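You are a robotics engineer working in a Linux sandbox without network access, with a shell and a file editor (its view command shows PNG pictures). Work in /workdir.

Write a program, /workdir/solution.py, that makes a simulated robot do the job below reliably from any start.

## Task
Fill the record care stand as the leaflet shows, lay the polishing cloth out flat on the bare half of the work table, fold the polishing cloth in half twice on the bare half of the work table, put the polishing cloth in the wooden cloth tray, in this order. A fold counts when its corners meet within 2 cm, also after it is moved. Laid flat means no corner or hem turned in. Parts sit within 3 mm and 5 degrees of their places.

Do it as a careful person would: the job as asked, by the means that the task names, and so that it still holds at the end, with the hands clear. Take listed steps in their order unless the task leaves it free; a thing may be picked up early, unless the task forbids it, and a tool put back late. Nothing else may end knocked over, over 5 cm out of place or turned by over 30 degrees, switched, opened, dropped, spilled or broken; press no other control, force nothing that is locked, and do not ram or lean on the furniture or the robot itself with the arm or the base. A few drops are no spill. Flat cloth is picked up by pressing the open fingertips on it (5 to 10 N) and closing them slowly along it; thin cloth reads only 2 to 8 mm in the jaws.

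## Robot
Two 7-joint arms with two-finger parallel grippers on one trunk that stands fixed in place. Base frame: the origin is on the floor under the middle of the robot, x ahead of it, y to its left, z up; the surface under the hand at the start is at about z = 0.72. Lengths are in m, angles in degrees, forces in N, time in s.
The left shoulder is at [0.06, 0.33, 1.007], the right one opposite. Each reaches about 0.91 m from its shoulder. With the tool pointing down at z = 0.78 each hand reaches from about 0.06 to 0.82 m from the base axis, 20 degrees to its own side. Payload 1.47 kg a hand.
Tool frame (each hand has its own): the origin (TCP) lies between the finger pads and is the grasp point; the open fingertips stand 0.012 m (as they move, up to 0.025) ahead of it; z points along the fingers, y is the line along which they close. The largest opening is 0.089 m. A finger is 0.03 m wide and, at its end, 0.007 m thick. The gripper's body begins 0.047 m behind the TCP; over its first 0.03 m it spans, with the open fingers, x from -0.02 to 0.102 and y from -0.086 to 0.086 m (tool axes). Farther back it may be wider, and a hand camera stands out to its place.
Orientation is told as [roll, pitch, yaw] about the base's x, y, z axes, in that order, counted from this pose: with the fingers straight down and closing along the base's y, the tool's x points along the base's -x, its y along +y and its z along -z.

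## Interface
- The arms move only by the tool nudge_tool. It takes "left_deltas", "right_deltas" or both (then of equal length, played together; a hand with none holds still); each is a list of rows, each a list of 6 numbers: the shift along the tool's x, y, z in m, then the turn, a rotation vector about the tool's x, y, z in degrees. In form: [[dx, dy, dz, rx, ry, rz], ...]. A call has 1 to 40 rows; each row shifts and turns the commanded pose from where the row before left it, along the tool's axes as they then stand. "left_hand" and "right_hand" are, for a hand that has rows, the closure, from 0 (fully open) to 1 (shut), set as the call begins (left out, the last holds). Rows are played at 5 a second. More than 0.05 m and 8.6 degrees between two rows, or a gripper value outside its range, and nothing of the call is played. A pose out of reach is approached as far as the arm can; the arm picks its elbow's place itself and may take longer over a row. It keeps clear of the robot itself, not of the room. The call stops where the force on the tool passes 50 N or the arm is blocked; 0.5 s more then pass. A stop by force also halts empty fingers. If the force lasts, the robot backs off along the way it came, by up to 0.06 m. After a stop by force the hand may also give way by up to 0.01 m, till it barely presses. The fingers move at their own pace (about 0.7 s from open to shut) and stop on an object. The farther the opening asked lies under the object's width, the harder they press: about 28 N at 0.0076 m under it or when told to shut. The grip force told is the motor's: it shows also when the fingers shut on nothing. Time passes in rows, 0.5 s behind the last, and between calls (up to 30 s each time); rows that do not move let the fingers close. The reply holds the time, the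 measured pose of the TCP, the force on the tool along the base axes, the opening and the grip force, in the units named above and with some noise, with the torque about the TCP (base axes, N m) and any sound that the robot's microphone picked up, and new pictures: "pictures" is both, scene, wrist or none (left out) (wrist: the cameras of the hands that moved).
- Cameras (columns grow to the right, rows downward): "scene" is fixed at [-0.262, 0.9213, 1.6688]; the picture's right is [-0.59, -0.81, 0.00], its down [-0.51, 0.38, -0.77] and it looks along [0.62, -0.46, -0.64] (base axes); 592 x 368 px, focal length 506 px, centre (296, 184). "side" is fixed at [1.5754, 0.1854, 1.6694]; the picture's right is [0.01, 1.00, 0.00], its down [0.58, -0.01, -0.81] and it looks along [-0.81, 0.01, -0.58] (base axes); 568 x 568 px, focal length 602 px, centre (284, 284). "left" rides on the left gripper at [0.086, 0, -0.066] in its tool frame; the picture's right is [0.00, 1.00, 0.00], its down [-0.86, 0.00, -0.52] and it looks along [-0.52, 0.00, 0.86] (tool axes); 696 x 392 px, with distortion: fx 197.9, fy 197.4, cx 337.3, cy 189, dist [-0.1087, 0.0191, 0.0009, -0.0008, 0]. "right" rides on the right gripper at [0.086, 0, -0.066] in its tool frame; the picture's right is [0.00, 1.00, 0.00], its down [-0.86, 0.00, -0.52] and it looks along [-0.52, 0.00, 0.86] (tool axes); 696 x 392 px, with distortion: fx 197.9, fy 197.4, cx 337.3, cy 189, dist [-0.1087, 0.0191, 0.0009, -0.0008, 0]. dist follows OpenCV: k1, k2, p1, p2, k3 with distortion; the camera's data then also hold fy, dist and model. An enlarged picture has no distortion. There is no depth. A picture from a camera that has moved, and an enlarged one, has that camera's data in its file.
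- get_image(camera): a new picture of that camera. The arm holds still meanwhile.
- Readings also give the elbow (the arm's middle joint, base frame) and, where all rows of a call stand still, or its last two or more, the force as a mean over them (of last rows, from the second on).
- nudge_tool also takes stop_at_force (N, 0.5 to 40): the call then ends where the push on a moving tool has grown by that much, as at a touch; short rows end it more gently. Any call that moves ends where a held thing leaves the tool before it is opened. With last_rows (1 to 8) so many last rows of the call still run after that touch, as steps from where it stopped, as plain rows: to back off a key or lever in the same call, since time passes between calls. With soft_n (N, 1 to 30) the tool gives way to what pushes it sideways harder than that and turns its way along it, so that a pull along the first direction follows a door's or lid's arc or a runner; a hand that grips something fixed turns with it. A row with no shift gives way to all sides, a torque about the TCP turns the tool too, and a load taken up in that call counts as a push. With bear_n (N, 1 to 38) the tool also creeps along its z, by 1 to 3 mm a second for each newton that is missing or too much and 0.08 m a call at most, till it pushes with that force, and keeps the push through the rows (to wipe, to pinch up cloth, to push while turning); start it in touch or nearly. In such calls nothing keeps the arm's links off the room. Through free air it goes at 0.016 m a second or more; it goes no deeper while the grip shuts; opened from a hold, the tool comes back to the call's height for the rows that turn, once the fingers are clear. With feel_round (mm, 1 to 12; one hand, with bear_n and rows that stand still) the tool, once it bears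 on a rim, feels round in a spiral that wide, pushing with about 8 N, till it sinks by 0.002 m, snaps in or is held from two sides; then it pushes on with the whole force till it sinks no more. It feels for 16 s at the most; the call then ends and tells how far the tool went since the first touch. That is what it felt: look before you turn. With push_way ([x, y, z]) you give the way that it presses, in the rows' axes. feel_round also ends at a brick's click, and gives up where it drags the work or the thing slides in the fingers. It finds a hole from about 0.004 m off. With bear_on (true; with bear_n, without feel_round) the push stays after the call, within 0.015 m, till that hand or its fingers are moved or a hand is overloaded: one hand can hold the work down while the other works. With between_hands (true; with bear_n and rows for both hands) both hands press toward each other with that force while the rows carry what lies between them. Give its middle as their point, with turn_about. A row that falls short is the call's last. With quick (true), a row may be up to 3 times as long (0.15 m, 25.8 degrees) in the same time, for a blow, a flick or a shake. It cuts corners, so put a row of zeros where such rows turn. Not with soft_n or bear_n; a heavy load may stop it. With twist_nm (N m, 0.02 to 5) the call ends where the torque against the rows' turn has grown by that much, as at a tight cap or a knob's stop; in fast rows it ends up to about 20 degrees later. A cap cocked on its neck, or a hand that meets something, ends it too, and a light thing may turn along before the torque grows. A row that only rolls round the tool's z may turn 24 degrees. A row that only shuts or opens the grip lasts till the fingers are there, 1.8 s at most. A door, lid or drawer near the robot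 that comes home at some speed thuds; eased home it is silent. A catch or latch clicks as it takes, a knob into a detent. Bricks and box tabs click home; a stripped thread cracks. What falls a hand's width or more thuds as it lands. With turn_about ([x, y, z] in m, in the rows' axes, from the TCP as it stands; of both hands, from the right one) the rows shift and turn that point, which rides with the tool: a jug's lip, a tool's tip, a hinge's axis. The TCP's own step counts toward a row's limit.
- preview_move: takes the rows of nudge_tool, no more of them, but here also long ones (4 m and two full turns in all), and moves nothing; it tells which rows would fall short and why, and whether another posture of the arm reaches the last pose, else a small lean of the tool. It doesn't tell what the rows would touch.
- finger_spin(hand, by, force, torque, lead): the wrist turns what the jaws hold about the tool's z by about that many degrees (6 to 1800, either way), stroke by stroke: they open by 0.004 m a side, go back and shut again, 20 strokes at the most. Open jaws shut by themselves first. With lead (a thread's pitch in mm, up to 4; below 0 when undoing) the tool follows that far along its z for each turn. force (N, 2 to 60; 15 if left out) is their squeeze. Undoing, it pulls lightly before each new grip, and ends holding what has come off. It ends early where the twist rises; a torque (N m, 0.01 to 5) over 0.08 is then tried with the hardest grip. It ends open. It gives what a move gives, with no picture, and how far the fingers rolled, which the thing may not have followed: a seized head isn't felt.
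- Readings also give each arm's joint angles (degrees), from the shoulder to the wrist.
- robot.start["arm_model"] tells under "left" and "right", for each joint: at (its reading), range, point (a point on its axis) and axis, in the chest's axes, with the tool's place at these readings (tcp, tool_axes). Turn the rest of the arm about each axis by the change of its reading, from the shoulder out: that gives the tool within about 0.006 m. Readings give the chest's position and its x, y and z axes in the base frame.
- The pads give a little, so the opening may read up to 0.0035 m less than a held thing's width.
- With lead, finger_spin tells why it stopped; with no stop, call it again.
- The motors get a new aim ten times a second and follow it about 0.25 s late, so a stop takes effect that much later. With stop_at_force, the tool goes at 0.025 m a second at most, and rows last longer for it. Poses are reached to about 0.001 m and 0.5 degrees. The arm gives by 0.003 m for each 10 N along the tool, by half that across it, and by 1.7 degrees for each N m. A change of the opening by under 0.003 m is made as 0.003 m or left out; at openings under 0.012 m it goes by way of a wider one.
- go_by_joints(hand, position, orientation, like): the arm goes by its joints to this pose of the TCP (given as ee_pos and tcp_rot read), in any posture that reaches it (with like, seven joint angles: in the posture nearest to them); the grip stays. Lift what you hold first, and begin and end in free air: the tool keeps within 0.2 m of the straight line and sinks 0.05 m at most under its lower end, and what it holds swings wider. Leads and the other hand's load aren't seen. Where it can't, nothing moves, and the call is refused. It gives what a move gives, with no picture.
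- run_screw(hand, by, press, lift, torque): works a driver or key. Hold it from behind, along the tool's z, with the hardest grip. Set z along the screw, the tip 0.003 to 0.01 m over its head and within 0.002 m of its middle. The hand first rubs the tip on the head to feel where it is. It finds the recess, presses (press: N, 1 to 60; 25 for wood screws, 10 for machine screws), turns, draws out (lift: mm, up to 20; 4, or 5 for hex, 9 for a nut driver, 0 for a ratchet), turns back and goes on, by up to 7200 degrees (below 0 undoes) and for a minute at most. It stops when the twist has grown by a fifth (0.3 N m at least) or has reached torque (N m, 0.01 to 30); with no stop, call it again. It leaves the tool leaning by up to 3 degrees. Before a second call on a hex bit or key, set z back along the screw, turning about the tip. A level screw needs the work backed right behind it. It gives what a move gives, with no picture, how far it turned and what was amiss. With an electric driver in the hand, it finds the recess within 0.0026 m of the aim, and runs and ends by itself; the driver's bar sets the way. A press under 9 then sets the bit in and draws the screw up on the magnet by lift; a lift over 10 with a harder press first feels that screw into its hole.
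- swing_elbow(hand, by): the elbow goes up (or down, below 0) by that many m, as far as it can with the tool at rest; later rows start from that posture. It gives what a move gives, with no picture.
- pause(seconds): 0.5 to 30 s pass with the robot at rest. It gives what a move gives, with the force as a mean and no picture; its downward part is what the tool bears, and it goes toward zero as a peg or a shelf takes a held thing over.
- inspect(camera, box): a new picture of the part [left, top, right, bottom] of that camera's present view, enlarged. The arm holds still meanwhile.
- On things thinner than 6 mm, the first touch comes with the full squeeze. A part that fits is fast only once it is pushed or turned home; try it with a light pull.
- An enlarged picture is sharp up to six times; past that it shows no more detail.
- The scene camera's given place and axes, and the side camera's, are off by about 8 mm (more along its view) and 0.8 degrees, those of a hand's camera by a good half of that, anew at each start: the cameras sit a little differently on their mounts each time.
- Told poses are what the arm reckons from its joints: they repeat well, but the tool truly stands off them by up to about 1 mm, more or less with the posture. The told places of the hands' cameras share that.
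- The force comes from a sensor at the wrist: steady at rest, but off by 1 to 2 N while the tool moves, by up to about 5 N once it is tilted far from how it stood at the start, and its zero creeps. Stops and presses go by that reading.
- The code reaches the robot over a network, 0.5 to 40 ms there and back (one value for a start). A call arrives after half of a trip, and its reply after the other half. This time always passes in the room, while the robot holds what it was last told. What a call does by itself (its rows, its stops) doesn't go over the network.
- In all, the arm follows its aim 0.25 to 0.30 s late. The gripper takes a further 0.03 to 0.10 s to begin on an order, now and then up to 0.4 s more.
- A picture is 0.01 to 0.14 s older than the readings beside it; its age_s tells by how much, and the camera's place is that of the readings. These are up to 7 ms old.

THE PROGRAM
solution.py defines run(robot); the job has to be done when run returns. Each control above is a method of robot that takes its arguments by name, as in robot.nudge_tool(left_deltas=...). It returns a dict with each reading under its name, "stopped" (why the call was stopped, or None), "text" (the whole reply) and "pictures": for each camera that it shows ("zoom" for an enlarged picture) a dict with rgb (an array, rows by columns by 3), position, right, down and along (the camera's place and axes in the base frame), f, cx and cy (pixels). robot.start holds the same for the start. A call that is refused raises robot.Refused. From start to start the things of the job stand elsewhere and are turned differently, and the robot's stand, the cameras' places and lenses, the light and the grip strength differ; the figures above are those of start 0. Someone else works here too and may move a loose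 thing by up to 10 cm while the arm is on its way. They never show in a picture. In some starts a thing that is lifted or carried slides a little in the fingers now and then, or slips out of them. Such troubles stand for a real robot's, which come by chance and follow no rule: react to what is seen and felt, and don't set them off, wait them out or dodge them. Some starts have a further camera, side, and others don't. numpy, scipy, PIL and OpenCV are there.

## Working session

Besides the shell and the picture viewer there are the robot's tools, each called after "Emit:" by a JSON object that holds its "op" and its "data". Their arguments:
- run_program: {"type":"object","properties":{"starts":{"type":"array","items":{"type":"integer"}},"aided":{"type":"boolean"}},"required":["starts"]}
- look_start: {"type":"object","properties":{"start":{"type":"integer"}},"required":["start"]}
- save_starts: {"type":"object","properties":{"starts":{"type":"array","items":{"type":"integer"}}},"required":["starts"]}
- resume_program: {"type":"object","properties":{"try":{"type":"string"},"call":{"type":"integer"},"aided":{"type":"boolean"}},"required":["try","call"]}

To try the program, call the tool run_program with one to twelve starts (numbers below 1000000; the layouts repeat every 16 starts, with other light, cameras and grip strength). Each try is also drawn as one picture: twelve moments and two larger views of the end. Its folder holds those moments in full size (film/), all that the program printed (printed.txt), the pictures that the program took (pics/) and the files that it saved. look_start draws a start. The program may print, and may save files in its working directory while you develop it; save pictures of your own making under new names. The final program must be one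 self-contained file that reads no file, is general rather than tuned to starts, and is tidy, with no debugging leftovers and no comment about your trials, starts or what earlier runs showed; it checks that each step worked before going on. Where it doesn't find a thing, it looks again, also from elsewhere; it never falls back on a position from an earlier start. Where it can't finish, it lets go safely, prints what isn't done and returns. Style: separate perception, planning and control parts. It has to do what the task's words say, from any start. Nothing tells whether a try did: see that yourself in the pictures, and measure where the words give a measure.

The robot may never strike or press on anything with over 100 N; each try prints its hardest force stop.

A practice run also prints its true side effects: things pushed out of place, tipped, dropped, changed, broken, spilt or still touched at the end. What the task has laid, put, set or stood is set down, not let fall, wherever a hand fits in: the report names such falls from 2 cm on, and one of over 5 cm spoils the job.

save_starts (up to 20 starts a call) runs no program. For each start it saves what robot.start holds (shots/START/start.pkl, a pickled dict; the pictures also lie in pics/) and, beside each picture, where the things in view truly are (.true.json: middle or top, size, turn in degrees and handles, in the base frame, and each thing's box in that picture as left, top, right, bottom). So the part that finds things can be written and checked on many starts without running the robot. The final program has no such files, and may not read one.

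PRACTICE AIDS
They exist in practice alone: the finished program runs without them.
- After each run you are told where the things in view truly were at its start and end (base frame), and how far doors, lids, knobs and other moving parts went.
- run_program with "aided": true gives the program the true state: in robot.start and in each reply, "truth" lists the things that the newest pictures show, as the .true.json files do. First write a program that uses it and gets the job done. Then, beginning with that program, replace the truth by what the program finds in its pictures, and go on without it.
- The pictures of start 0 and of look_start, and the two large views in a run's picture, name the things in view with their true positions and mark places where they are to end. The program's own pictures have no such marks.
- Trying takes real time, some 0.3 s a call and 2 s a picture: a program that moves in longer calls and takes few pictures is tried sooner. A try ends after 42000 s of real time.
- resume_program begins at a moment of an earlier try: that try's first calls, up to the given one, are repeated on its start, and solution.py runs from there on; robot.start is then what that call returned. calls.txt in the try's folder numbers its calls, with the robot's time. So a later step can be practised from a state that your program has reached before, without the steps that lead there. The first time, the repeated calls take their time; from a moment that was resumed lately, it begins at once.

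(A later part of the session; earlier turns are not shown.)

Emit:
{"op": "run_program", "data": {"starts": [96,97,98,99,100,101,102,103,106,109,110,111], "aided": true}}

```text
start 96: the program ran to its end; ended at 612 s after 329 calls; force stops 0; side effects: none; picture: runs/099_start96/film.png
truly, at the start (base frame, m): record wash bottle middle [0.53, 0.615, 0.8], turned -90.0 degrees; stylus fluid vial middle [0.45, 0.435, 0.78], turned -90.0 degrees; record weight middle [0.525, 0.53, 0.766], turned -90.0 degrees; single adaptor middle [0.448, 0.496, 0.754], turned -90.0 degrees; velvet record brush middle [0.447, 0.596, 0.763], turned -86.0 degrees; bubble level middle [0.52, 0.445, 0.757], turned -90.0 degrees; polishing cloth middle [0.554, 0.234, 0.742], its own corners [[0.574, 0.213, 0.721], [0.636, 0.168, 0.725], [0.55, 0.274, 0.721], [0.449, 0.256, 0.721]], 21% lying open; bare half of the work table top [0.65, 0.46, 0.72], turned -90.0 degrees; tray top [0.518, -0.177, 0.725], turned -98.0 degrees; wooden cloth tray middle [0.518, -0.177, 0.731], turned -98.0 degrees; cream care board middle [0.565, 0.53, 0.734], turned -90.0 degrees
truly, at the end (base frame, m): record wash bottle middle [0.678, 0.611, 0.808], turned -90.0 degrees; stylus fluid vial middle [0.677, 0.558, 0.788], turned -81.0 degrees; record weight middle [0.672, 0.459, 0.774], turned -89.0 degrees; single adaptor middle [0.623, 0.506, 0.762], turned -82.0 degrees; velvet record brush middle [0.619, 0.586, 0.771], turned -90.0 degrees; bubble level middle [0.619, 0.449, 0.765], turned -90.0 degrees; polishing cloth middle [0.519, -0.175, 0.728], its own corners [[0.598, -0.108, 0.727], [0.599, -0.111, 0.726], [0.604, -0.115, 0.726], [0.592, -0.114, 0.737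]], 26% lying open; bare half of the work table top [0.65, 0.46, 0.72], turned -90.0 degrees; tray top [0.518, -0.177, 0.725], turned -98.0 degrees; cream care board middle [0.565, 0.53, 0.734], turned -90.0 degrees; wooden cloth tray middle [0.518, -0.177, 0.731], turned -98.0 degrees; record care stand middle [0.65, 0.53, 0.76], turned -90.0 degrees
truly, parts that move: badge die slide slides from 0 (shut) to 100 (open) mm: 0 at the start, 0 to 0 on the way, 0 at the end; badge press plunger slides from 0 (shut) to 31 (open) mm: -0 at the start, -0 to -0 on the way, -0 at the end
Done: the stand is filled, and the cloth lies folded twice in its tray.

start 97: the program ran to its end; ended at 660 s after 346 calls; force stops 0; side effects: none; picture: runs/099_start97/film.png
truly, at the start (base frame, m): record wash bottle middle [0.63, 0.465, 0.8], turned -90.0 degrees; stylus fluid vial middle [0.55, 0.285, 0.78], turned -90.0 degrees; record weight middle [0.625, 0.38, 0.766], turned -90.0 degrees; single adaptor middle [0.548, 0.346, 0.754], turned -90.0 degrees; velvet record brush middle [0.547, 0.446, 0.763], turned -86.0 degrees; bubble level middle [0.62, 0.295, 0.757], turned -90.0 degrees; polishing cloth middle [0.654, 0.085, 0.742], its own corners [[0.674, 0.063, 0.721], [0.736, 0.018, 0.725], [0.65, 0.124, 0.721], [0.548, 0.106, 0.721]], 21% lying open; bare half of the work table top [0.75, 0.31, 0.72], turned -90.0 degrees; tray top [0.616, -0.298, 0.725], turned -94.0 degrees
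truly, at the end (base frame, m): record wash bottle middle [0.778, 0.459, 0.808], turned -90.0 degrees; stylus fluid vial middle [0.779, 0.407, 0.788], turned -90.0 degrees; record weight middle [0.773, 0.308, 0.774], turned -93.0 degrees; single adaptor middle [0.723, 0.356, 0.762], turned -93.0 degrees; velvet record brush middle [0.719, 0.437, 0.771], turned -90.0 degrees; bubble level middle [0.719, 0.299, 0.765], turned -87.0 degrees; polishing cloth middle [0.615, -0.294, 0.728], its own corners [[0.698, -0.225, 0.732], [0.693, -0.228, 0.726], [0.694, -0.226, 0.727], [0.693, -0.228, 0.731]], 26% lying open; bare half of the work table top [0.75, 0.31, 0.72], turned -90.0 degrees; tray top [0.616, -0.298, 0.725], turned -94.0 degrees; wooden cloth tray middle [0.616, -0.298, 0.731], turned -94.0 degrees
truly, parts that move: badge die slide slides from 0 (shut) to 100 (open) mm: 0 at the start, 0 to 0 on the way, 0 at the end; badge press plunger slides from 0 (shut) to 31 (open) mm: -0 at the start, -0 to -0 on the way, -0 at the end
Done: the stand is filled, and the cloth lies folded twice in its tray.

start 98: the program ran to its end; ended at 625 s after 349 calls; force stops 0; side effects: none; picture: runs/099_start98/film.png
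truly, at the start (base frame, m): record wash bottle middle [0.58, 0.515, 0.8], turned -90.0 degrees; stylus fluid vial middle [0.5, 0.335, 0.78], turned -90.0 degrees; record weight middle [0.575, 0.43, 0.766], turned -90.0 degrees; single adaptor middle [0.498, 0.396, 0.754], turned -90.0 degrees; velvet record brush middle [0.497, 0.496, 0.763], turned -86.0 degrees; bubble level middle [0.57, 0.345, 0.757], turned -90.0 degrees; polishing cloth middle [0.604, 0.135, 0.742], its own corners [[0.624, 0.113, 0.721], [0.686, 0.068, 0.725], [0.6, 0.174, 0.721], [0.498, 0.156, 0.721]], 21% lying open; bare half of the work table top [0.7, 0.36, 0.72], turned -90.0 degrees; tray top [0.553, -0.254, 0.725], turned -89.0 degrees; cream care board middle [0.615, 0.43, 0.734], turned -90.0 degrees; wooden cloth tray middle [0.553, -0.254, 0.731], turned -89.0 degrees; record care stand middle [0.7, 0.43, 0.76], turned -90.0 degrees
truly, at the end (base frame, m): record wash bottle middle [0.727, 0.51, 0.808], turned -90.0 degrees; stylus fluid vial middle [0.728, 0.458, 0.788], turned -90.0 degrees; record weight middle [0.722, 0.358, 0.774], turned -90.0 degrees; single adaptor middle [0.672, 0.406, 0.762], turned -90.0 degrees; velvet record brush middle [0.67, 0.487, 0.771], turned -89.0 degrees; bubble level middle [0.668, 0.349, 0.765], turned -83.0 degrees; polishing cloth middle [0.59, 0.105, 0.721], its own corners [[0.431, -0.044, 0.721], [0.745, -0.053, 0.721], [0.745, 0.26, 0.721], [0.438, 0.227, 0.721]], 96% lying open; bare half of the work table top [0.7, 0.36, 0.72], turned -90.0 degrees; tray top [0.553, -0.254, 0.725], turned -89.0 degrees; wooden cloth tray middle [0.553, -0.254, 0.731], turned -89.0 degrees; cream care board middle [0.615, 0.43, 0.734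], turned -90.0 degrees
truly, parts that move: badge die slide slides from 0 (shut) to 100 (open) mm: 0 at the start, 0 to 0 on the way, 0 at the end; badge press plunger slides from 0 (shut) to 31 (open) mm: -0 at the start, -0 to -0 on the way, -0 at the end
Not done: laying the polishing cloth flat, folding it twice, putting it in its tray. Stopped because dev time cap.

start 99: the program ran to its end; ended at 661 s after 352 calls; force stops 0; side effects: none; picture: runs/099_start99/film.png
truly, at the start (base frame, m): record wash bottle middle [0.63, 0.565, 0.8], turned -90.0 degrees; stylus fluid vial middle [0.55, 0.385, 0.78], turned -90.0 degrees; record weight middle [0.625, 0.48, 0.766], turned -90.0 degrees; single adaptor middle [0.548, 0.446, 0.754], turned -90.0 degrees; velvet record brush middle [0.547, 0.546, 0.763], turned -86.0 degrees; bubble level middle [0.62, 0.395, 0.757], turned -90.0 degrees; polishing cloth middle [0.654, 0.184, 0.742], its own corners [[0.674, 0.163, 0.721], [0.736, 0.118, 0.725], [0.65, 0.224, 0.721], [0.549, 0.206, 0.721]], 21% lying open; bare half of the work table top [0.75, 0.41, 0.72], turned -90.0 degrees; tray top [0.617, -0.22, 0.725], turned -90.0 degrees; cream care board middle [0.665, 0.48, 0.734], turned -90.0 degrees; wooden cloth tray middle [0.617, -0.22, 0.731], turned -90.0 degrees
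truly, at the end (base frame, m): record wash bottle middle [0.777, 0.56, 0.808], turned -91.0 degrees; stylus fluid vial middle [0.776, 0.509, 0.788], turned -89.0 degrees; record weight middle [0.772, 0.408, 0.774], turned -88.0 degrees; single adaptor middle [0.722, 0.456, 0.762], turned -90.0 degrees; velvet record brush middle [0.718, 0.538, 0.771], turned -89.0 degrees; bubble level middle [0.719, 0.4, 0.765], turned -89.0 degrees; polishing cloth middle [0.645, 0.105, 0.721], its own corners [[0.496, 0.272, 0.721], [0.81, 0.248, 0.721], [0.793, -0.061, 0.721], [0.48, -0.042, 0.721]], 100% lying open; bare half of the work table top [0.75, 0.41, 0.72], turned -90.0 degrees; tray top [0.617, -0.22, 0.725], turned -90.0 degrees; wooden cloth tray middle [0.617, -0.22, 0.731], turned -90.0 degrees
truly, parts that move: badge die slide slides from 0 (shut) to 100 (open) mm: 0 at the start, 0 to 0 on the way, 0 at the end; badge press plunger slides from 0 (shut) to 31 (open) mm: -0 at the start, -0 to -0 on the way, -0 at the end
Not done: laying the polishing cloth flat, folding it twice, putting it in its tray. Stopped because dev time cap.

start 100: the program ran to its end; ended at 542 s after 288 calls; force stops 0; side effects: none; picture: runs/099_start100/film.png
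truly, at the start (base frame, m): record wash bottle middle [0.58, 0.465, 0.8], turned -90.0 degrees; stylus fluid vial middle [0.5, 0.285, 0.78], turned -90.0 degrees; record weight middle [0.575, 0.38, 0.766], turned -90.0 degrees; single adaptor middle [0.498, 0.346, 0.754], turned -90.0 degrees; velvet record brush middle [0.497, 0.446, 0.763], turned -86.0 degrees; bubble level middle [0.57, 0.295, 0.757], turned -90.0 degrees; polishing cloth middle [0.604, 0.085, 0.742], its own corners [[0.624, 0.063, 0.721], [0.686, 0.018, 0.725], [0.6, 0.124, 0.721], [0.498, 0.106, 0.721]], 21% lying open; bare half of the work table top [0.7, 0.31, 0.72], turned -90.0 degrees; tray top [0.576, -0.257, 0.725], turned -91.0 degrees; wooden cloth tray middle [0.576, -0.257, 0.731], turned -91.0 degrees; cream care board middle [0.615, 0.38, 0.734], turned -90.0 degrees
truly, at the end (base frame, m): record wash bottle middle [0.728, 0.46, 0.808], turned -90.0 degrees; stylus fluid vial middle [0.728, 0.409, 0.788], turned -90.0 degrees; record weight middle [0.723, 0.308, 0.774], turned -91.0 degrees; single adaptor middle [0.671, 0.356, 0.762], turned -90.0 degrees; velvet record brush middle [0.668, 0.437, 0.771], turned -89.0 degrees; bubble level middle [0.669, 0.299, 0.765], turned -90.0 degrees; polishing cloth middle [0.575, -0.255, 0.728], its own corners [[0.651, -0.179, 0.729], [0.647, -0.184, 0.726], [0.649, -0.179, 0.727], [0.65, -0.181, 0.728]], 26% lying open; bare half of the work table top [0.7, 0.31, 0.72], turned -90.0 degrees; tray top [0.576, -0.257, 0.725], turned -91.0 degrees; wooden cloth tray middle [0.576, -0.257, 0.731], turned -91.0 degrees
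truly, parts that move: badge die slide slides from 0 (shut) to 100 (open) mm: 0 at the start, 0 to 0 on the way, 0 at the end; badge press plunger slides from 0 (shut) to 31 (open) mm: -0 at the start, -0 to -0 on the way, -0 at the end
Done: the stand is filled, and the cloth lies folded twice in its tray.

start 101: the program ran to its end; ended at 657 s after 348 calls; force stops 0; side effects: none; picture: runs/099_start101/film.png
truly, at the start (base frame, m): record wash bottle middle [0.48, 0.565, 0.8], turned -90.0 degrees; stylus fluid vial middle [0.4, 0.385, 0.78], turned -90.0 degrees; record weight middle [0.475, 0.48, 0.766], turned -90.0 degrees; single adaptor middle [0.398, 0.446, 0.754], turned -90.0 degrees; velvet record brush middle [0.397, 0.546, 0.763], turned -86.0 degrees; bubble level middle [0.47, 0.395, 0.757], turned -90.0 degrees; polishing cloth middle [0.504, 0.184, 0.742], its own corners [[0.524, 0.163, 0.721], [0.586, 0.118, 0.725], [0.5, 0.224, 0.721], [0.399, 0.206, 0.721]], 21% lying open; bare half of the work table top [0.6, 0.41, 0.72], turned -90.0 degrees; tray top [0.453, -0.154, 0.725], turned -92.0 degrees; cream care board middle [0.515, 0.48, 0.734], turned -90.0 degrees; record care stand middle [0.6, 0.48, 0.76], turned -90.0 degrees; wooden cloth tray middle [0.453, -0.154, 0.731], turned -92.0 degrees
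truly, at the end (base frame, m): record wash bottle middle [0.627, 0.56, 0.808], turned -90.0 degrees; stylus fluid vial middle [0.628, 0.508, 0.788], turned -81.0 degrees; record weight middle [0.622, 0.408, 0.774], turned -94.0 degrees; single adaptor middle [0.572, 0.456, 0.762], turned -91.0 degrees; velvet record brush middle [0.568, 0.536, 0.771], turned -90.0 degrees; bubble level middle [0.568, 0.4, 0.765], turned -90.0 degrees; polishing cloth middle [0.56, 0.131, 0.728], its own corners [[0.627, 0.294, 0.721], [0.632, 0.064, 0.726], [0.654, 0.054, 0.741], [0.398, 0.182, 0.721]], 48% lying open; bare half of the work table top [0.6, 0.41, 0.72], turned -90.0 degrees; tray top [0.453, -0.154, 0.725], turned -92.0 degrees; cream care board middle [0.515, 0.48, 0.734], turned -90.0 degrees; wooden cloth tray middle [0.453, -0.154, 0.731], turned -92.0 degrees; record care stand middle [0.6, 0.48, 0.76], turned -90.0 degrees
truly, parts that move: badge die slide slides from 0 (shut) to 100 (open) mm: 0 at the start, 0 to 0 on the way, 0 at the end; badge press plunger slides from 0 (shut) to 31 (open) mm: -0 at the start, -0 to -0 on the way, -0 at the end
Not done: laying the polishing cloth flat, folding it twice, putting it in its tray. Stopped because dev time cap.

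start 102: the program ran to its end; ended at 600 s after 317 calls; force stops 0; side effects: none; picture: runs/099_start102/film.png
truly, at the start (base frame, m): record wash bottle middle [0.63, 0.565, 0.8], turned -90.0 degrees; stylus fluid vial middle [0.55, 0.385, 0.78], turned -90.0 degrees; record weight middle [0.625, 0.48, 0.766], turned -90.0 degrees; single adaptor middle [0.548, 0.446, 0.754], turned -90.0 degrees; velvet record brush middle [0.547, 0.546, 0.763], turned -86.0 degrees; bubble level middle [0.62, 0.395, 0.757], turned -90.0 degrees; polishing cloth middle [0.654, 0.185, 0.742], its own corners [[0.674, 0.163, 0.721], [0.736, 0.118, 0.725], [0.65, 0.224, 0.721], [0.548, 0.206, 0.721]], 21% lying open; bare half of the work table top [0.75, 0.41, 0.72], turned -90.0 degrees; tray top [0.607, -0.22, 0.725], turned -86.0 degrees; wooden cloth tray middle [0.607, -0.22, 0.731], turned -86.0 degrees
truly, at the end (base frame, m): record wash bottle middle [0.778, 0.559, 0.808], turned -90.0 degrees; stylus fluid vial middle [0.779, 0.508, 0.788], turned -90.0 degrees; record weight middle [0.773, 0.408, 0.774], turned -90.0 degrees; single adaptor middle [0.723, 0.456, 0.762], turned -90.0 degrees; velvet record brush middle [0.719, 0.536, 0.771], turned -90.0 degrees; bubble level middle [0.718, 0.4, 0.765], turned -90.0 degrees; polishing cloth middle [0.608, -0.224, 0.728], its own corners [[0.677, -0.143, 0.731], [0.678, -0.15, 0.726], [0.678, -0.143, 0.726], [0.675, -0.143, 0.73]], 26% lying open; tray top [0.607, -0.22, 0.725], turned -86.0 degrees; wooden cloth tray middle [0.607, -0.22, 0.731], turned -86.0 degrees
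truly, parts that move: badge die slide slides from 0 (shut) to 100 (open) mm: 0 at the start, 0 to 0 on the way, 0 at the end; badge press plunger slides from 0 (shut) to 31 (open) mm: -0 at the start, -0 to -0 on the way, -0 at the end
Done: the stand is filled, and the cloth lies folded twice in its tray.

start 103: the program ran to its end; ended at 570 s after 299 calls; force stops 0; side effects: none; picture: runs/099_start103/film.png
truly, at the start (base frame, m): record wash bottle middle [0.63, 0.515, 0.8], turned -90.0 degrees; stylus fluid vial middle [0.55, 0.335, 0.78], turned -90.0 degrees; record weight middle [0.625, 0.43, 0.766], turned -90.0 degrees; single adaptor middle [0.548, 0.396, 0.754], turned -90.0 degrees; velvet record brush middle [0.547, 0.496, 0.763], turned -86.0 degrees; bubble level middle [0.62, 0.345, 0.757], turned -90.0 degrees; polishing cloth middle [0.654, 0.134, 0.742], its own corners [[0.674, 0.113, 0.721], [0.736, 0.068, 0.725], [0.65, 0.174, 0.721], [0.549, 0.156, 0.721]], 21% lying open; bare half of the work table top [0.75, 0.36, 0.72], turned -90.0 degrees; tray top [0.622, -0.26, 0.725], turned -89.0 degrees; wooden cloth tray middle [0.622, -0.26, 0.731], turned -89.0 degrees
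truly, at the end (base frame, m): record wash bottle middle [0.778, 0.509, 0.808], turned -90.0 degrees; stylus fluid vial middle [0.778, 0.458, 0.788], turned -91.0 degrees; record weight middle [0.772, 0.357, 0.774], turned -90.0 degrees; single adaptor middle [0.723, 0.405, 0.762], turned -91.0 degrees; velvet record brush middle [0.719, 0.486, 0.771], turned -90.0 degrees; bubble level middle [0.718, 0.349, 0.765], turned -88.0 degrees; polishing cloth middle [0.623, -0.258, 0.728], its own corners [[0.696, -0.181, 0.734], [0.695, -0.187, 0.726], [0.694, -0.181, 0.726], [0.692, -0.18, 0.733]], 26% lying open; bare half of the work table top [0.75, 0.36, 0.72], turned -90.0 degrees; tray top [0.622, -0.26, 0.725], turned -89.0 degrees; wooden cloth tray middle [0.622, -0.26, 0.731], turned -89.0 degrees
truly, parts that move: badge die slide slides from 0 (shut) to 100 (open) mm: 0 at the start, 0 to 0 on the way, 0 at the end; badge press plunger slides from 0 (shut) to 31 (open) mm: -0 at the start, -0 to -0 on the way, -0 at the end
Done: the stand is filled, and the cloth lies folded twice in its tray.

start 106: the program ran to its end; ended at 509 s after 277 calls; force stops 0; side effects: none; picture: runs/099_start106/film.png
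truly, at the start (base frame, m): record wash bottle middle [0.53, 0.465, 0.8], turned -90.0 degrees; stylus fluid vial middle [0.45, 0.285, 0.78], turned -90.0 degrees; record weight middle [0.525, 0.38, 0.766], turned -90.0 degrees; single adaptor middle [0.448, 0.346, 0.754], turned -90.0 degrees; velvet record brush middle [0.447, 0.446, 0.763], turned -86.0 degrees; bubble level middle [0.52, 0.295, 0.757], turned -90.0 degrees; polishing cloth middle [0.554, 0.084, 0.742], its own corners [[0.574, 0.063, 0.721], [0.636, 0.018, 0.725], [0.55, 0.124, 0.721], [0.448, 0.106, 0.721]], 21% lying open; bare half of the work table top [0.65, 0.31, 0.72], turned -90.0 degrees; tray top [0.525, -0.285, 0.725], turned -90.0 degrees; cream care board middle [0.565, 0.38, 0.734], turned -90.0 degrees; record care stand middle [0.65, 0.38, 0.76], turned -90.0 degrees; wooden cloth tray middle [0.525, -0.285, 0.731], turned -90.0 degrees
truly, at the end (base frame, m): record wash bottle middle [0.678, 0.46, 0.808], turned -90.0 degrees; stylus fluid vial middle [0.679, 0.407, 0.788], turned -90.0 degrees; record weight middle [0.673, 0.307, 0.774], turned -90.0 degrees; single adaptor middle [0.623, 0.356, 0.762], turned -91.0 degrees; velvet record brush middle [0.619, 0.436, 0.771], turned -90.0 degrees; bubble level middle [0.618, 0.299, 0.765], turned -90.0 degrees; polishing cloth middle [0.522, -0.287, 0.727], its own corners [[0.592, -0.206, 0.728], [0.589, -0.212, 0.726], [0.586, -0.207, 0.726], [0.59, -0.207, 0.727]], 26% lying open; bare half of the work table top [0.65, 0.31, 0.72], turned -90.0 degrees; tray top [0.525, -0.285, 0.725], turned -90.0 degrees; wooden cloth tray middle [0.525, -0.285, 0.731], turned -90.0 degrees; cream care board middle [0.565, 0.38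, 0.734], turned -90.0 degrees
truly, parts that move: badge die slide slides from 0 (shut) to 100 (open) mm: 0 at the start, 0 to 0 on the way, 0 at the end; badge press plunger slides from 0 (shut) to 31 (open) mm: -0 at the start, -0 to -0 on the way, -0 at the end; fuzz pedal foot switch slides from 0 (shut) to 3 (open) mm: -0 at the start, -0 to -0 on the way, -0 at the end
Done: the stand is filled, and the cloth lies folded twice in its tray.

start 109: the program ran to its end; ended at 760 s after 403 calls; force stops 0; side effects: none; picture: runs/099_start109/film.png
truly, at the start (base frame, m): record wash bottle middle [0.48, 0.465, 0.8], turned -90.0 degrees; stylus fluid vial middle [0.4, 0.285, 0.78], turned -90.0 degrees; record weight middle [0.475, 0.38, 0.766], turned -90.0 degrees; single adaptor middle [0.398, 0.346, 0.754], turned -90.0 degrees; velvet record brush middle [0.397, 0.446, 0.763], turned -86.0 degrees; bubble level middle [0.47, 0.295, 0.757], turned -90.0 degrees; polishing cloth middle [0.504, 0.084, 0.742], its own corners [[0.524, 0.063, 0.721], [0.586, 0.018, 0.725], [0.5, 0.124, 0.721], [0.398, 0.106, 0.721]], 21% lying open; bare half of the work table top [0.6, 0.31, 0.72], turned -90.0 degrees; tray top [0.458, -0.29, 0.725], turned -88.0 degrees; cream care board middle [0.515, 0.38, 0.734], turned -90.0 degrees; record care stand middle [0.6, 0.38, 0.76], turned -90.0 degrees; wooden cloth tray middle [0.458, -0.29, 0.731], turned -88.0 degrees
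truly, at the end (base frame, m): record wash bottle middle [0.629, 0.459, 0.808], turned -89.0 degrees; stylus fluid vial middle [0.628, 0.408, 0.788], turned -90.0 degrees; record weight middle [0.622, 0.307, 0.774], turned -91.0 degrees; single adaptor middle [0.573, 0.356, 0.762], turned -90.0 degrees; velvet record brush middle [0.569, 0.436, 0.771], turned -90.0 degrees; bubble level middle [0.569, 0.299, 0.765], turned -90.0 degrees; polishing cloth middle [0.457, -0.287, 0.727], its own corners [[0.527, -0.206, 0.727], [0.518, -0.22, 0.739], [0.53, -0.218, 0.726], [0.526, -0.206, 0.726]], 27% lying open; bare half of the work table top [0.6, 0.31, 0.72], turned -90.0 degrees; tray top [0.458, -0.29, 0.725], turned -88.0 degrees; wooden cloth tray middle [0.458, -0.29, 0.731], turned -88.0 degrees; cream care board middle [0.515, 0.38, 0.734], turned -90.0 degrees; record care stand middle [0.6, 0.38, 0.76], turned -90.0 degrees
truly, parts that move: badge die slide slides from 0 (shut) to 100 (open) mm: 0 at the start, 0 to 0 on the way, 0 at the end; badge press plunger slides from 0 (shut) to 31 (open) mm: -0 at the start, -0 to -0 on the way, -0 at the end
Not done: putting it in its tray. Stopped because dev time cap.

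start 110: the program ran to its end; ended at 745 s after 404 calls; force stops 0; side effects: none; picture: runs/099_start110/film.png
truly, at the start (base frame, m): record wash bottle middle [0.48, 0.615, 0.8], turned -90.0 degrees; stylus fluid vial middle [0.4, 0.435, 0.78], turned -90.0 degrees; record weight middle [0.475, 0.53, 0.766], turned -90.0 degrees; single adaptor middle [0.398, 0.496, 0.754], turned -90.0 degrees; velvet record brush middle [0.397, 0.596, 0.763], turned -86.0 degrees; bubble level middle [0.47, 0.445, 0.757], turned -90.0 degrees; polishing cloth middle [0.504, 0.234, 0.742], its own corners [[0.524, 0.213, 0.721], [0.586, 0.168, 0.725], [0.5, 0.274, 0.721], [0.399, 0.256, 0.721]], 21% lying open; bare half of the work table top [0.6, 0.46, 0.72], turned -90.0 degrees; tray top [0.468, -0.134, 0.725], turned -97.0 degrees; cream care board middle [0.515, 0.53, 0.734], turned -90.0 degrees; record care stand middle [0.6, 0.53, 0.76], turned -90.0 degrees; wooden cloth tray middle [0.468, -0.134, 0.731], turned -97.0 degrees
truly, at the end (base frame, m): record wash bottle middle [0.628, 0.609, 0.808], turned -90.0 degrees; stylus fluid vial middle [0.629, 0.559, 0.788], turned -90.0 degrees; record weight middle [0.622, 0.457, 0.774], turned -90.0 degrees; single adaptor middle [0.572, 0.507, 0.762], turned -91.0 degrees; velvet record brush middle [0.57, 0.587, 0.771], turned -90.0 degrees; bubble level middle [0.568, 0.449, 0.765], turned -90.0 degrees; polishing cloth middle [0.519, 0.189, 0.726], its own corners [[0.361, 0.332, 0.721], [0.434, 0.096, 0.734], [0.603, 0.05, 0.721], [0.617, 0.332, 0.728]], 66% lying open; bare half of the work table top [0.6, 0.46, 0.72], turned -90.0 degrees; tray top [0.468, -0.134, 0.725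], turned -97.0 degrees; cream care board middle [0.515, 0.53, 0.734], turned -90.0 degrees; record care stand middle [0.6, 0.53, 0.76], turned -90.0 degrees; wooden cloth tray middle [0.468, -0.134, 0.731], turned -97.0 degrees
truly, parts that move: badge die slide slides from 0 (shut) to 100 (open) mm: 0 at the start, 0 to 0 on the way, 0 at the end; badge press plunger slides from 0 (shut) to 31 (open) mm: -0 at the start, -0 to -0 on the way, -0 at the end
Not done: laying the polishing cloth flat, folding it twice, putting it in its tray. Stopped because dev time cap.

start 111: the program ran to its end; ended at 607 s after 322 calls; force stops 0; side effects: none; picture: runs/099_start111/film.png
truly, at the start (base frame, m): record wash bottle middle [0.63, 0.465, 0.8], turned -90.0 degrees; stylus fluid vial middle [0.55, 0.285, 0.78], turned -90.0 degrees; record weight middle [0.625, 0.38, 0.766], turned -90.0 degrees; single adaptor middle [0.548, 0.346, 0.754], turned -90.0 degrees; velvet record brush middle [0.547, 0.446, 0.763], turned -86.0 degrees; bubble level middle [0.62, 0.295, 0.757], turned -90.0 degrees; polishing cloth middle [0.654, 0.084, 0.742], its own corners [[0.674, 0.063, 0.721], [0.736, 0.018, 0.725], [0.65, 0.124, 0.721], [0.548, 0.106, 0.721]], 21% lying open; bare half of the work table top [0.75, 0.31, 0.72], turned -90.0 degrees; tray top [0.609, -0.284, 0.725], turned -94.0 degrees; cream care board middle [0.665, 0.38, 0.734], turned -90.0 degrees; wooden cloth tray middle [0.609, -0.284, 0.731], turned -94.0 degrees; record care stand middle [0.75, 0.38, 0.76], turned -90.0 degrees
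truly, at the end (base frame, m): record wash bottle middle [0.778, 0.459, 0.808], turned -90.0 degrees; stylus fluid vial middle [0.778, 0.407, 0.788], turned -90.0 degrees; record weight middle [0.772, 0.307, 0.774], turned -91.0 degrees; single adaptor middle [0.722, 0.355, 0.762], turned -91.0 degrees; velvet record brush middle [0.72, 0.437, 0.771], turned -89.0 degrees; bubble level middle [0.718, 0.298, 0.765], turned -88.0 degrees; polishing cloth middle [0.608, -0.28, 0.728], its own corners [[0.682, -0.208, 0.745], [0.686, -0.213, 0.726], [0.688, -0.208, 0.727], [0.679, -0.215, 0.741]], 26% lying open; bare half of the work table top [0.75, 0.31, 0.72], turned -90.0 degrees; tray top [0.609, -0.284, 0.725], turned -94.0 degrees; wooden cloth tray middle [0.609, -0.284, 0.731], turned -94.0 degrees
truly, parts that move: badge die slide slides from 0 (shut) to 100 (open) mm: 0 at the start, 0 to 0 on the way, 0 at the end; badge press plunger slides from 0 (shut) to 31 (open) mm: -0 at the start, -0 to -0 on the way, -0 at the end
Done: the stand is filled, and the cloth lies folded twice in its tray.
```

```bash
cd /workdir; python sq.py 099; python f5.py 099 | cut -c1-200; cat pk.py
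```

```text
099_start100 [94:21] out [109:34] spr [133:70] [137:72] NEAR [169:97] smooth [189:100] F1 [209:52 f1 m317] shift [217:51 f1 m317] F2 [241:26 f2 m15] settle [257:25 f2 m11] shift [267:25 f2 m11] put_away [283:26 f2 m7] INTRAY  real 3475
099_start101 [104:21] out [122:44] spr [145:69] [149:70] NEAR [183:99] F1 [202:50 f1 m313] shift [210:50 f1 m314] shift [218:50 f1 m312] F2 !nothing [240:48 f1 m310] straighten [248:49 f1 m316] shift [256:50 f1 m317] F2 !nothing [277:47 f1 m308] unfold out [297:23] spr [321:38] spr [344:48]  real 4907
099_start102 [112:21] out !nothing [134:22] out [151:43] spr [169:76] [173:77] NEAR [205:98] F1 [224:50 f1 m318] shift [232:49 f1 m316] straighten [240:51 f1 m318] shift [248:50 f1 m316] F2 [271:26 f2 m17] settle [287:26 f2 m15] shift [296:27 f2 m15] put_away [312:26 f2 m9] INTRAY  real 3573
099_start103 [94:21] out [113:38] spr [141:66] [145:67] NEAR [180:98] smooth [200:100] F1 [219:52 f1 m319] shift [227:50 f1 m319] F2 [252:26 f2 m19] settle [268:26 f2 m18] shift [278:26 f2 m17] put_away [294:26 f2 m10] INTRAY  real 4074
099_start106 [98:21] out [113:36] spr [135:74] [139:75] NEAR [171:98] F1 [190:52 f1 m317] shift [198:50 f1 m317] shift [207:50 f1 m314] F2 [231:26 f2 m9] settle [247:26 f2 m9] shift [256:26 f2 m10] put_away [272:26 f2 m7] INTRAY  real 3132
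099_start109 [99:21] out [114:33] spr [132:27] spr [155:37] out [173:46] spr [194:82] [198:83] NEAR [228:97] smooth [249:98] wipe [260:94] turn_over [276:83] NEAR [308:100] F1 [326:52 f1 m317] shift [334:51 f1 m315] F2 [358:26 f2 m22] settle [374:27 f2 m21] shift [383:26 f2 m21] put_away [399:27 f2 m21]  real 6155
099_start110 [101:21] out [120:37] spr [142:43] spr [164:44] out [183:35] spr [205:56] spr [228:77] NEAR [261:98] smooth [281:100] wipe [293:100] F1 [312:51 f1 m318] shift [320:49 f1 m318] straighten [328:51 f1 m319] shift [336:49 f1 m318] unfold out [355:35] spr [376:53] spr [400:66]  real 6155
099_start111 [105:21] out [124:37] spr [147:52] spr [172:84] NEAR [205:97] smooth [226:99] F1 [245:51 f1 m316] shift [253:51 f1 m316] F2 [276:26 f2 m20] settle [292:26 f2 m21] shift [301:26 f2 m20] put_away [317:26 f2 m20] INTRAY  real 4176
099_start96 [103:21] out [119:35] spr [140:82] [144:83] NEAR [178:84] SWING [225:90] pull [234:99] F1 [253:51 f1 m314] shift [261:51 f1 m313] F2 [283:26 f2 m21] settle [299:26 f2 m18] shift [308:26 f2 m18] put_away [324:26 f2 m16] INTRAY  real 4447
099_start97 [107:21] out [126:33] spr [151:69] [155:70] NEAR [186:99] smooth [206:99] F1 [226:52 f1 m320] shift [234:52 f1 m317] F2 !nothing [258:48 f1 m311] straighten [267:51 f1 m320] shift [275:50 f1 m320] F2 [300:26 f2 m17] settle [316:26 f2 m12] shift [325:26 f2 m11] put_away [341:26 f2 m8] INTRAY  real 4578
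099_start98 [94:21] out [113:37] spr [136:66] spr [161:87] NEAR [194:90] smooth [214:90] pull [223:88] SWING [271:90] pull [280:91] smooth [300:93] SWING [345:96]  real 4815
099_start99 [99:21] out !nothing [124:22] out [143:34] spr [166:50] spr [190:27] out !nothing [213:28] loosen out !the cloth is out of reach !the cloth is out of reach [219:28] out [238:28] spr [263:63] [267:64] NEAR [302:94] SWING [348:100]  real 5759
099_start100 lift_b [-9.0 yaw -0.0] smooth [-5.5 yaw -0.2] fold_f ord1203 <-5 -6 e[3.2 1.8] uneven 0.010> shift <-5 -5 e[1.4 0.5] uneven 0.010> shift
099_start101 lift_b [-2.0 yaw 0.5] fold_f ord1203 <-18 3 e[ 1.6 -2.8] uneven 0.059> shift <-17 4 e[ 0.2 -4.1] uneven 0.058> shift <-15 3 e[-1.  -3.8] uneven 0.060> <-16 1 e[ -1.1 -15.7] uneven 0.074> 
099_start102 lift_b [-8.8 yaw -2.3] fold_f ord1203 <-7 -5 e[2.2 1.4] uneven 0.010> shift <-6 -4 e[ 2.6 -8.6] uneven 0.027> straig <-6 -3 e[-1.4  5.2] uneven 0.011> shift <-7 -3 e[1.6 2.2] uneven 0.011
099_start103 lift_b [-7.5 yaw -0.2] smooth [-3.0 yaw -0.5] fold_f ord1203 <-5 -4 e[1.7 3. ] uneven 0.012> shift <-5 -3 e[-0.2  1.7] uneven 0.015> shift
099_start106 lift_b [-4.5 yaw -0.5] fold_f ord1203 <-2 -4 e[1.6 2.6] uneven 0.010> shift <-2 -4 e[-0.8 -2.8] uneven 0.020> shift <-2 -4 e[-0.9 -1.3] uneven 0.020> shift
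099_start109 lift_b [-17.5 yaw -0.4] smooth [-13.0 yaw -2.2] wipe [-0.5 yaw 4.8] turn lift_b [5.6 yaw 1.7] fold_f ord2310 <-4 10 e[1.9 1.1] uneven 0.017> shift <-4 10 e[0.5 0.6] uneven 0.016> shift
099_start110 lift_b [22.8 yaw 2.4] smooth [27.1 yaw 1.1] wipe [8.9 yaw -1.3] fold_f ord2310 <3 14 e[2.9 2.2] uneven 0.012> shift <2 14 e[ 0.6 -7.8] uneven 0.031> straig <3 13 e[0.8 5.4] uneven 0.014> 
099_start111 lift_b [-15.2 yaw -1.1] smooth [-9.5 yaw -0.2] fold_f ord1203 <-4 -8 e[3.3 2. ] uneven 0.008> shift <-4 -8 e[ 0.6 -1.9] uneven 0.009> shift
099_start96 lift_b swing [6.0 yaw 0.1] fold_f ord2130 <2 6 e[2.6 1.3] uneven 0.010> shift <1 6 e[ 1.2 -2.2] uneven 0.011> shift
099_start97 lift_b [-13.5 yaw -0.7] smooth [-6.5 yaw -0.9] fold_f ord1203 <-5 -6 e[2.5 4.1] uneven 0.010> shift <-4 -5 e[0.6 2.5] uneven 0.012> <-4 -6 e[  1.8 -16.4] uneven 0.036> straig <-4 -5 e[-1.8
import glob,cv2,numpy as np,sys,re,ast,pickle
from lib import *
# raw zoom of packets after fold 2: pk.py RUN.. 
ims=[]
for d in sorted(sum([glob.glob('runs/'+p+'*') for p in sys.argv[3:]],[])):
    try: L=open(d+'/log.txt').read().split('\n')
    except: continue
    last=None
    for i,l in enumerate(L):
        m=re.search(r'#(\d+) look left',l)
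        if m: last=int(m.group(1))
        if 'SEEN f2' in l:
            f=glob.glob(d+'/s%03d_state.png'%last)
            if not f: continue
            c=np.array(re.search(r'\[([^\]]*)\]',l).group(1).split(),float)
            meet=re.search(r'top (\d+).*MEET (\d+)',L[i+1])
            ims.append((d,last,c,meet.groups()))
k=float(sys.argv[1]); cols=int(sys.argv[2]); out=[]
for d,n,c,meet in ims:
    s=int(d.split('start')[1]); b=pickle.load(open('cache/bench%d.pkl'%s,'rb')); fr=Pose(b[2],b[3])
    p=pickle.load(open(d+'/v%03d.pkl'%n,'rb')); cam=Camera(); cam.mount,cam.gains=p[2],p[3]
    v=View(p[0],cam,[])
    pl=Plan(fr.carrying(Pose([c[0]/1000,c[1]/1000,0.006])),0.105,0.001/k)
    im=pl.of(v,v.rgb)[::-1,::-1,::-1].astype(np.uint8).copy()
    cv2.putText(im,'%s %d top%s m%s'%(d[5:].replace('_start',':'),n,*meet),(2,11),0,.38,(255,255,255),1); out.append(im)
out+=[0*out[0]]*(-len(out)%cols)
cv2.imwrite('v/a.png',np.vstack([np.hstack(out[i:i+cols]) for i in range(0,len(out),cols)]))
```

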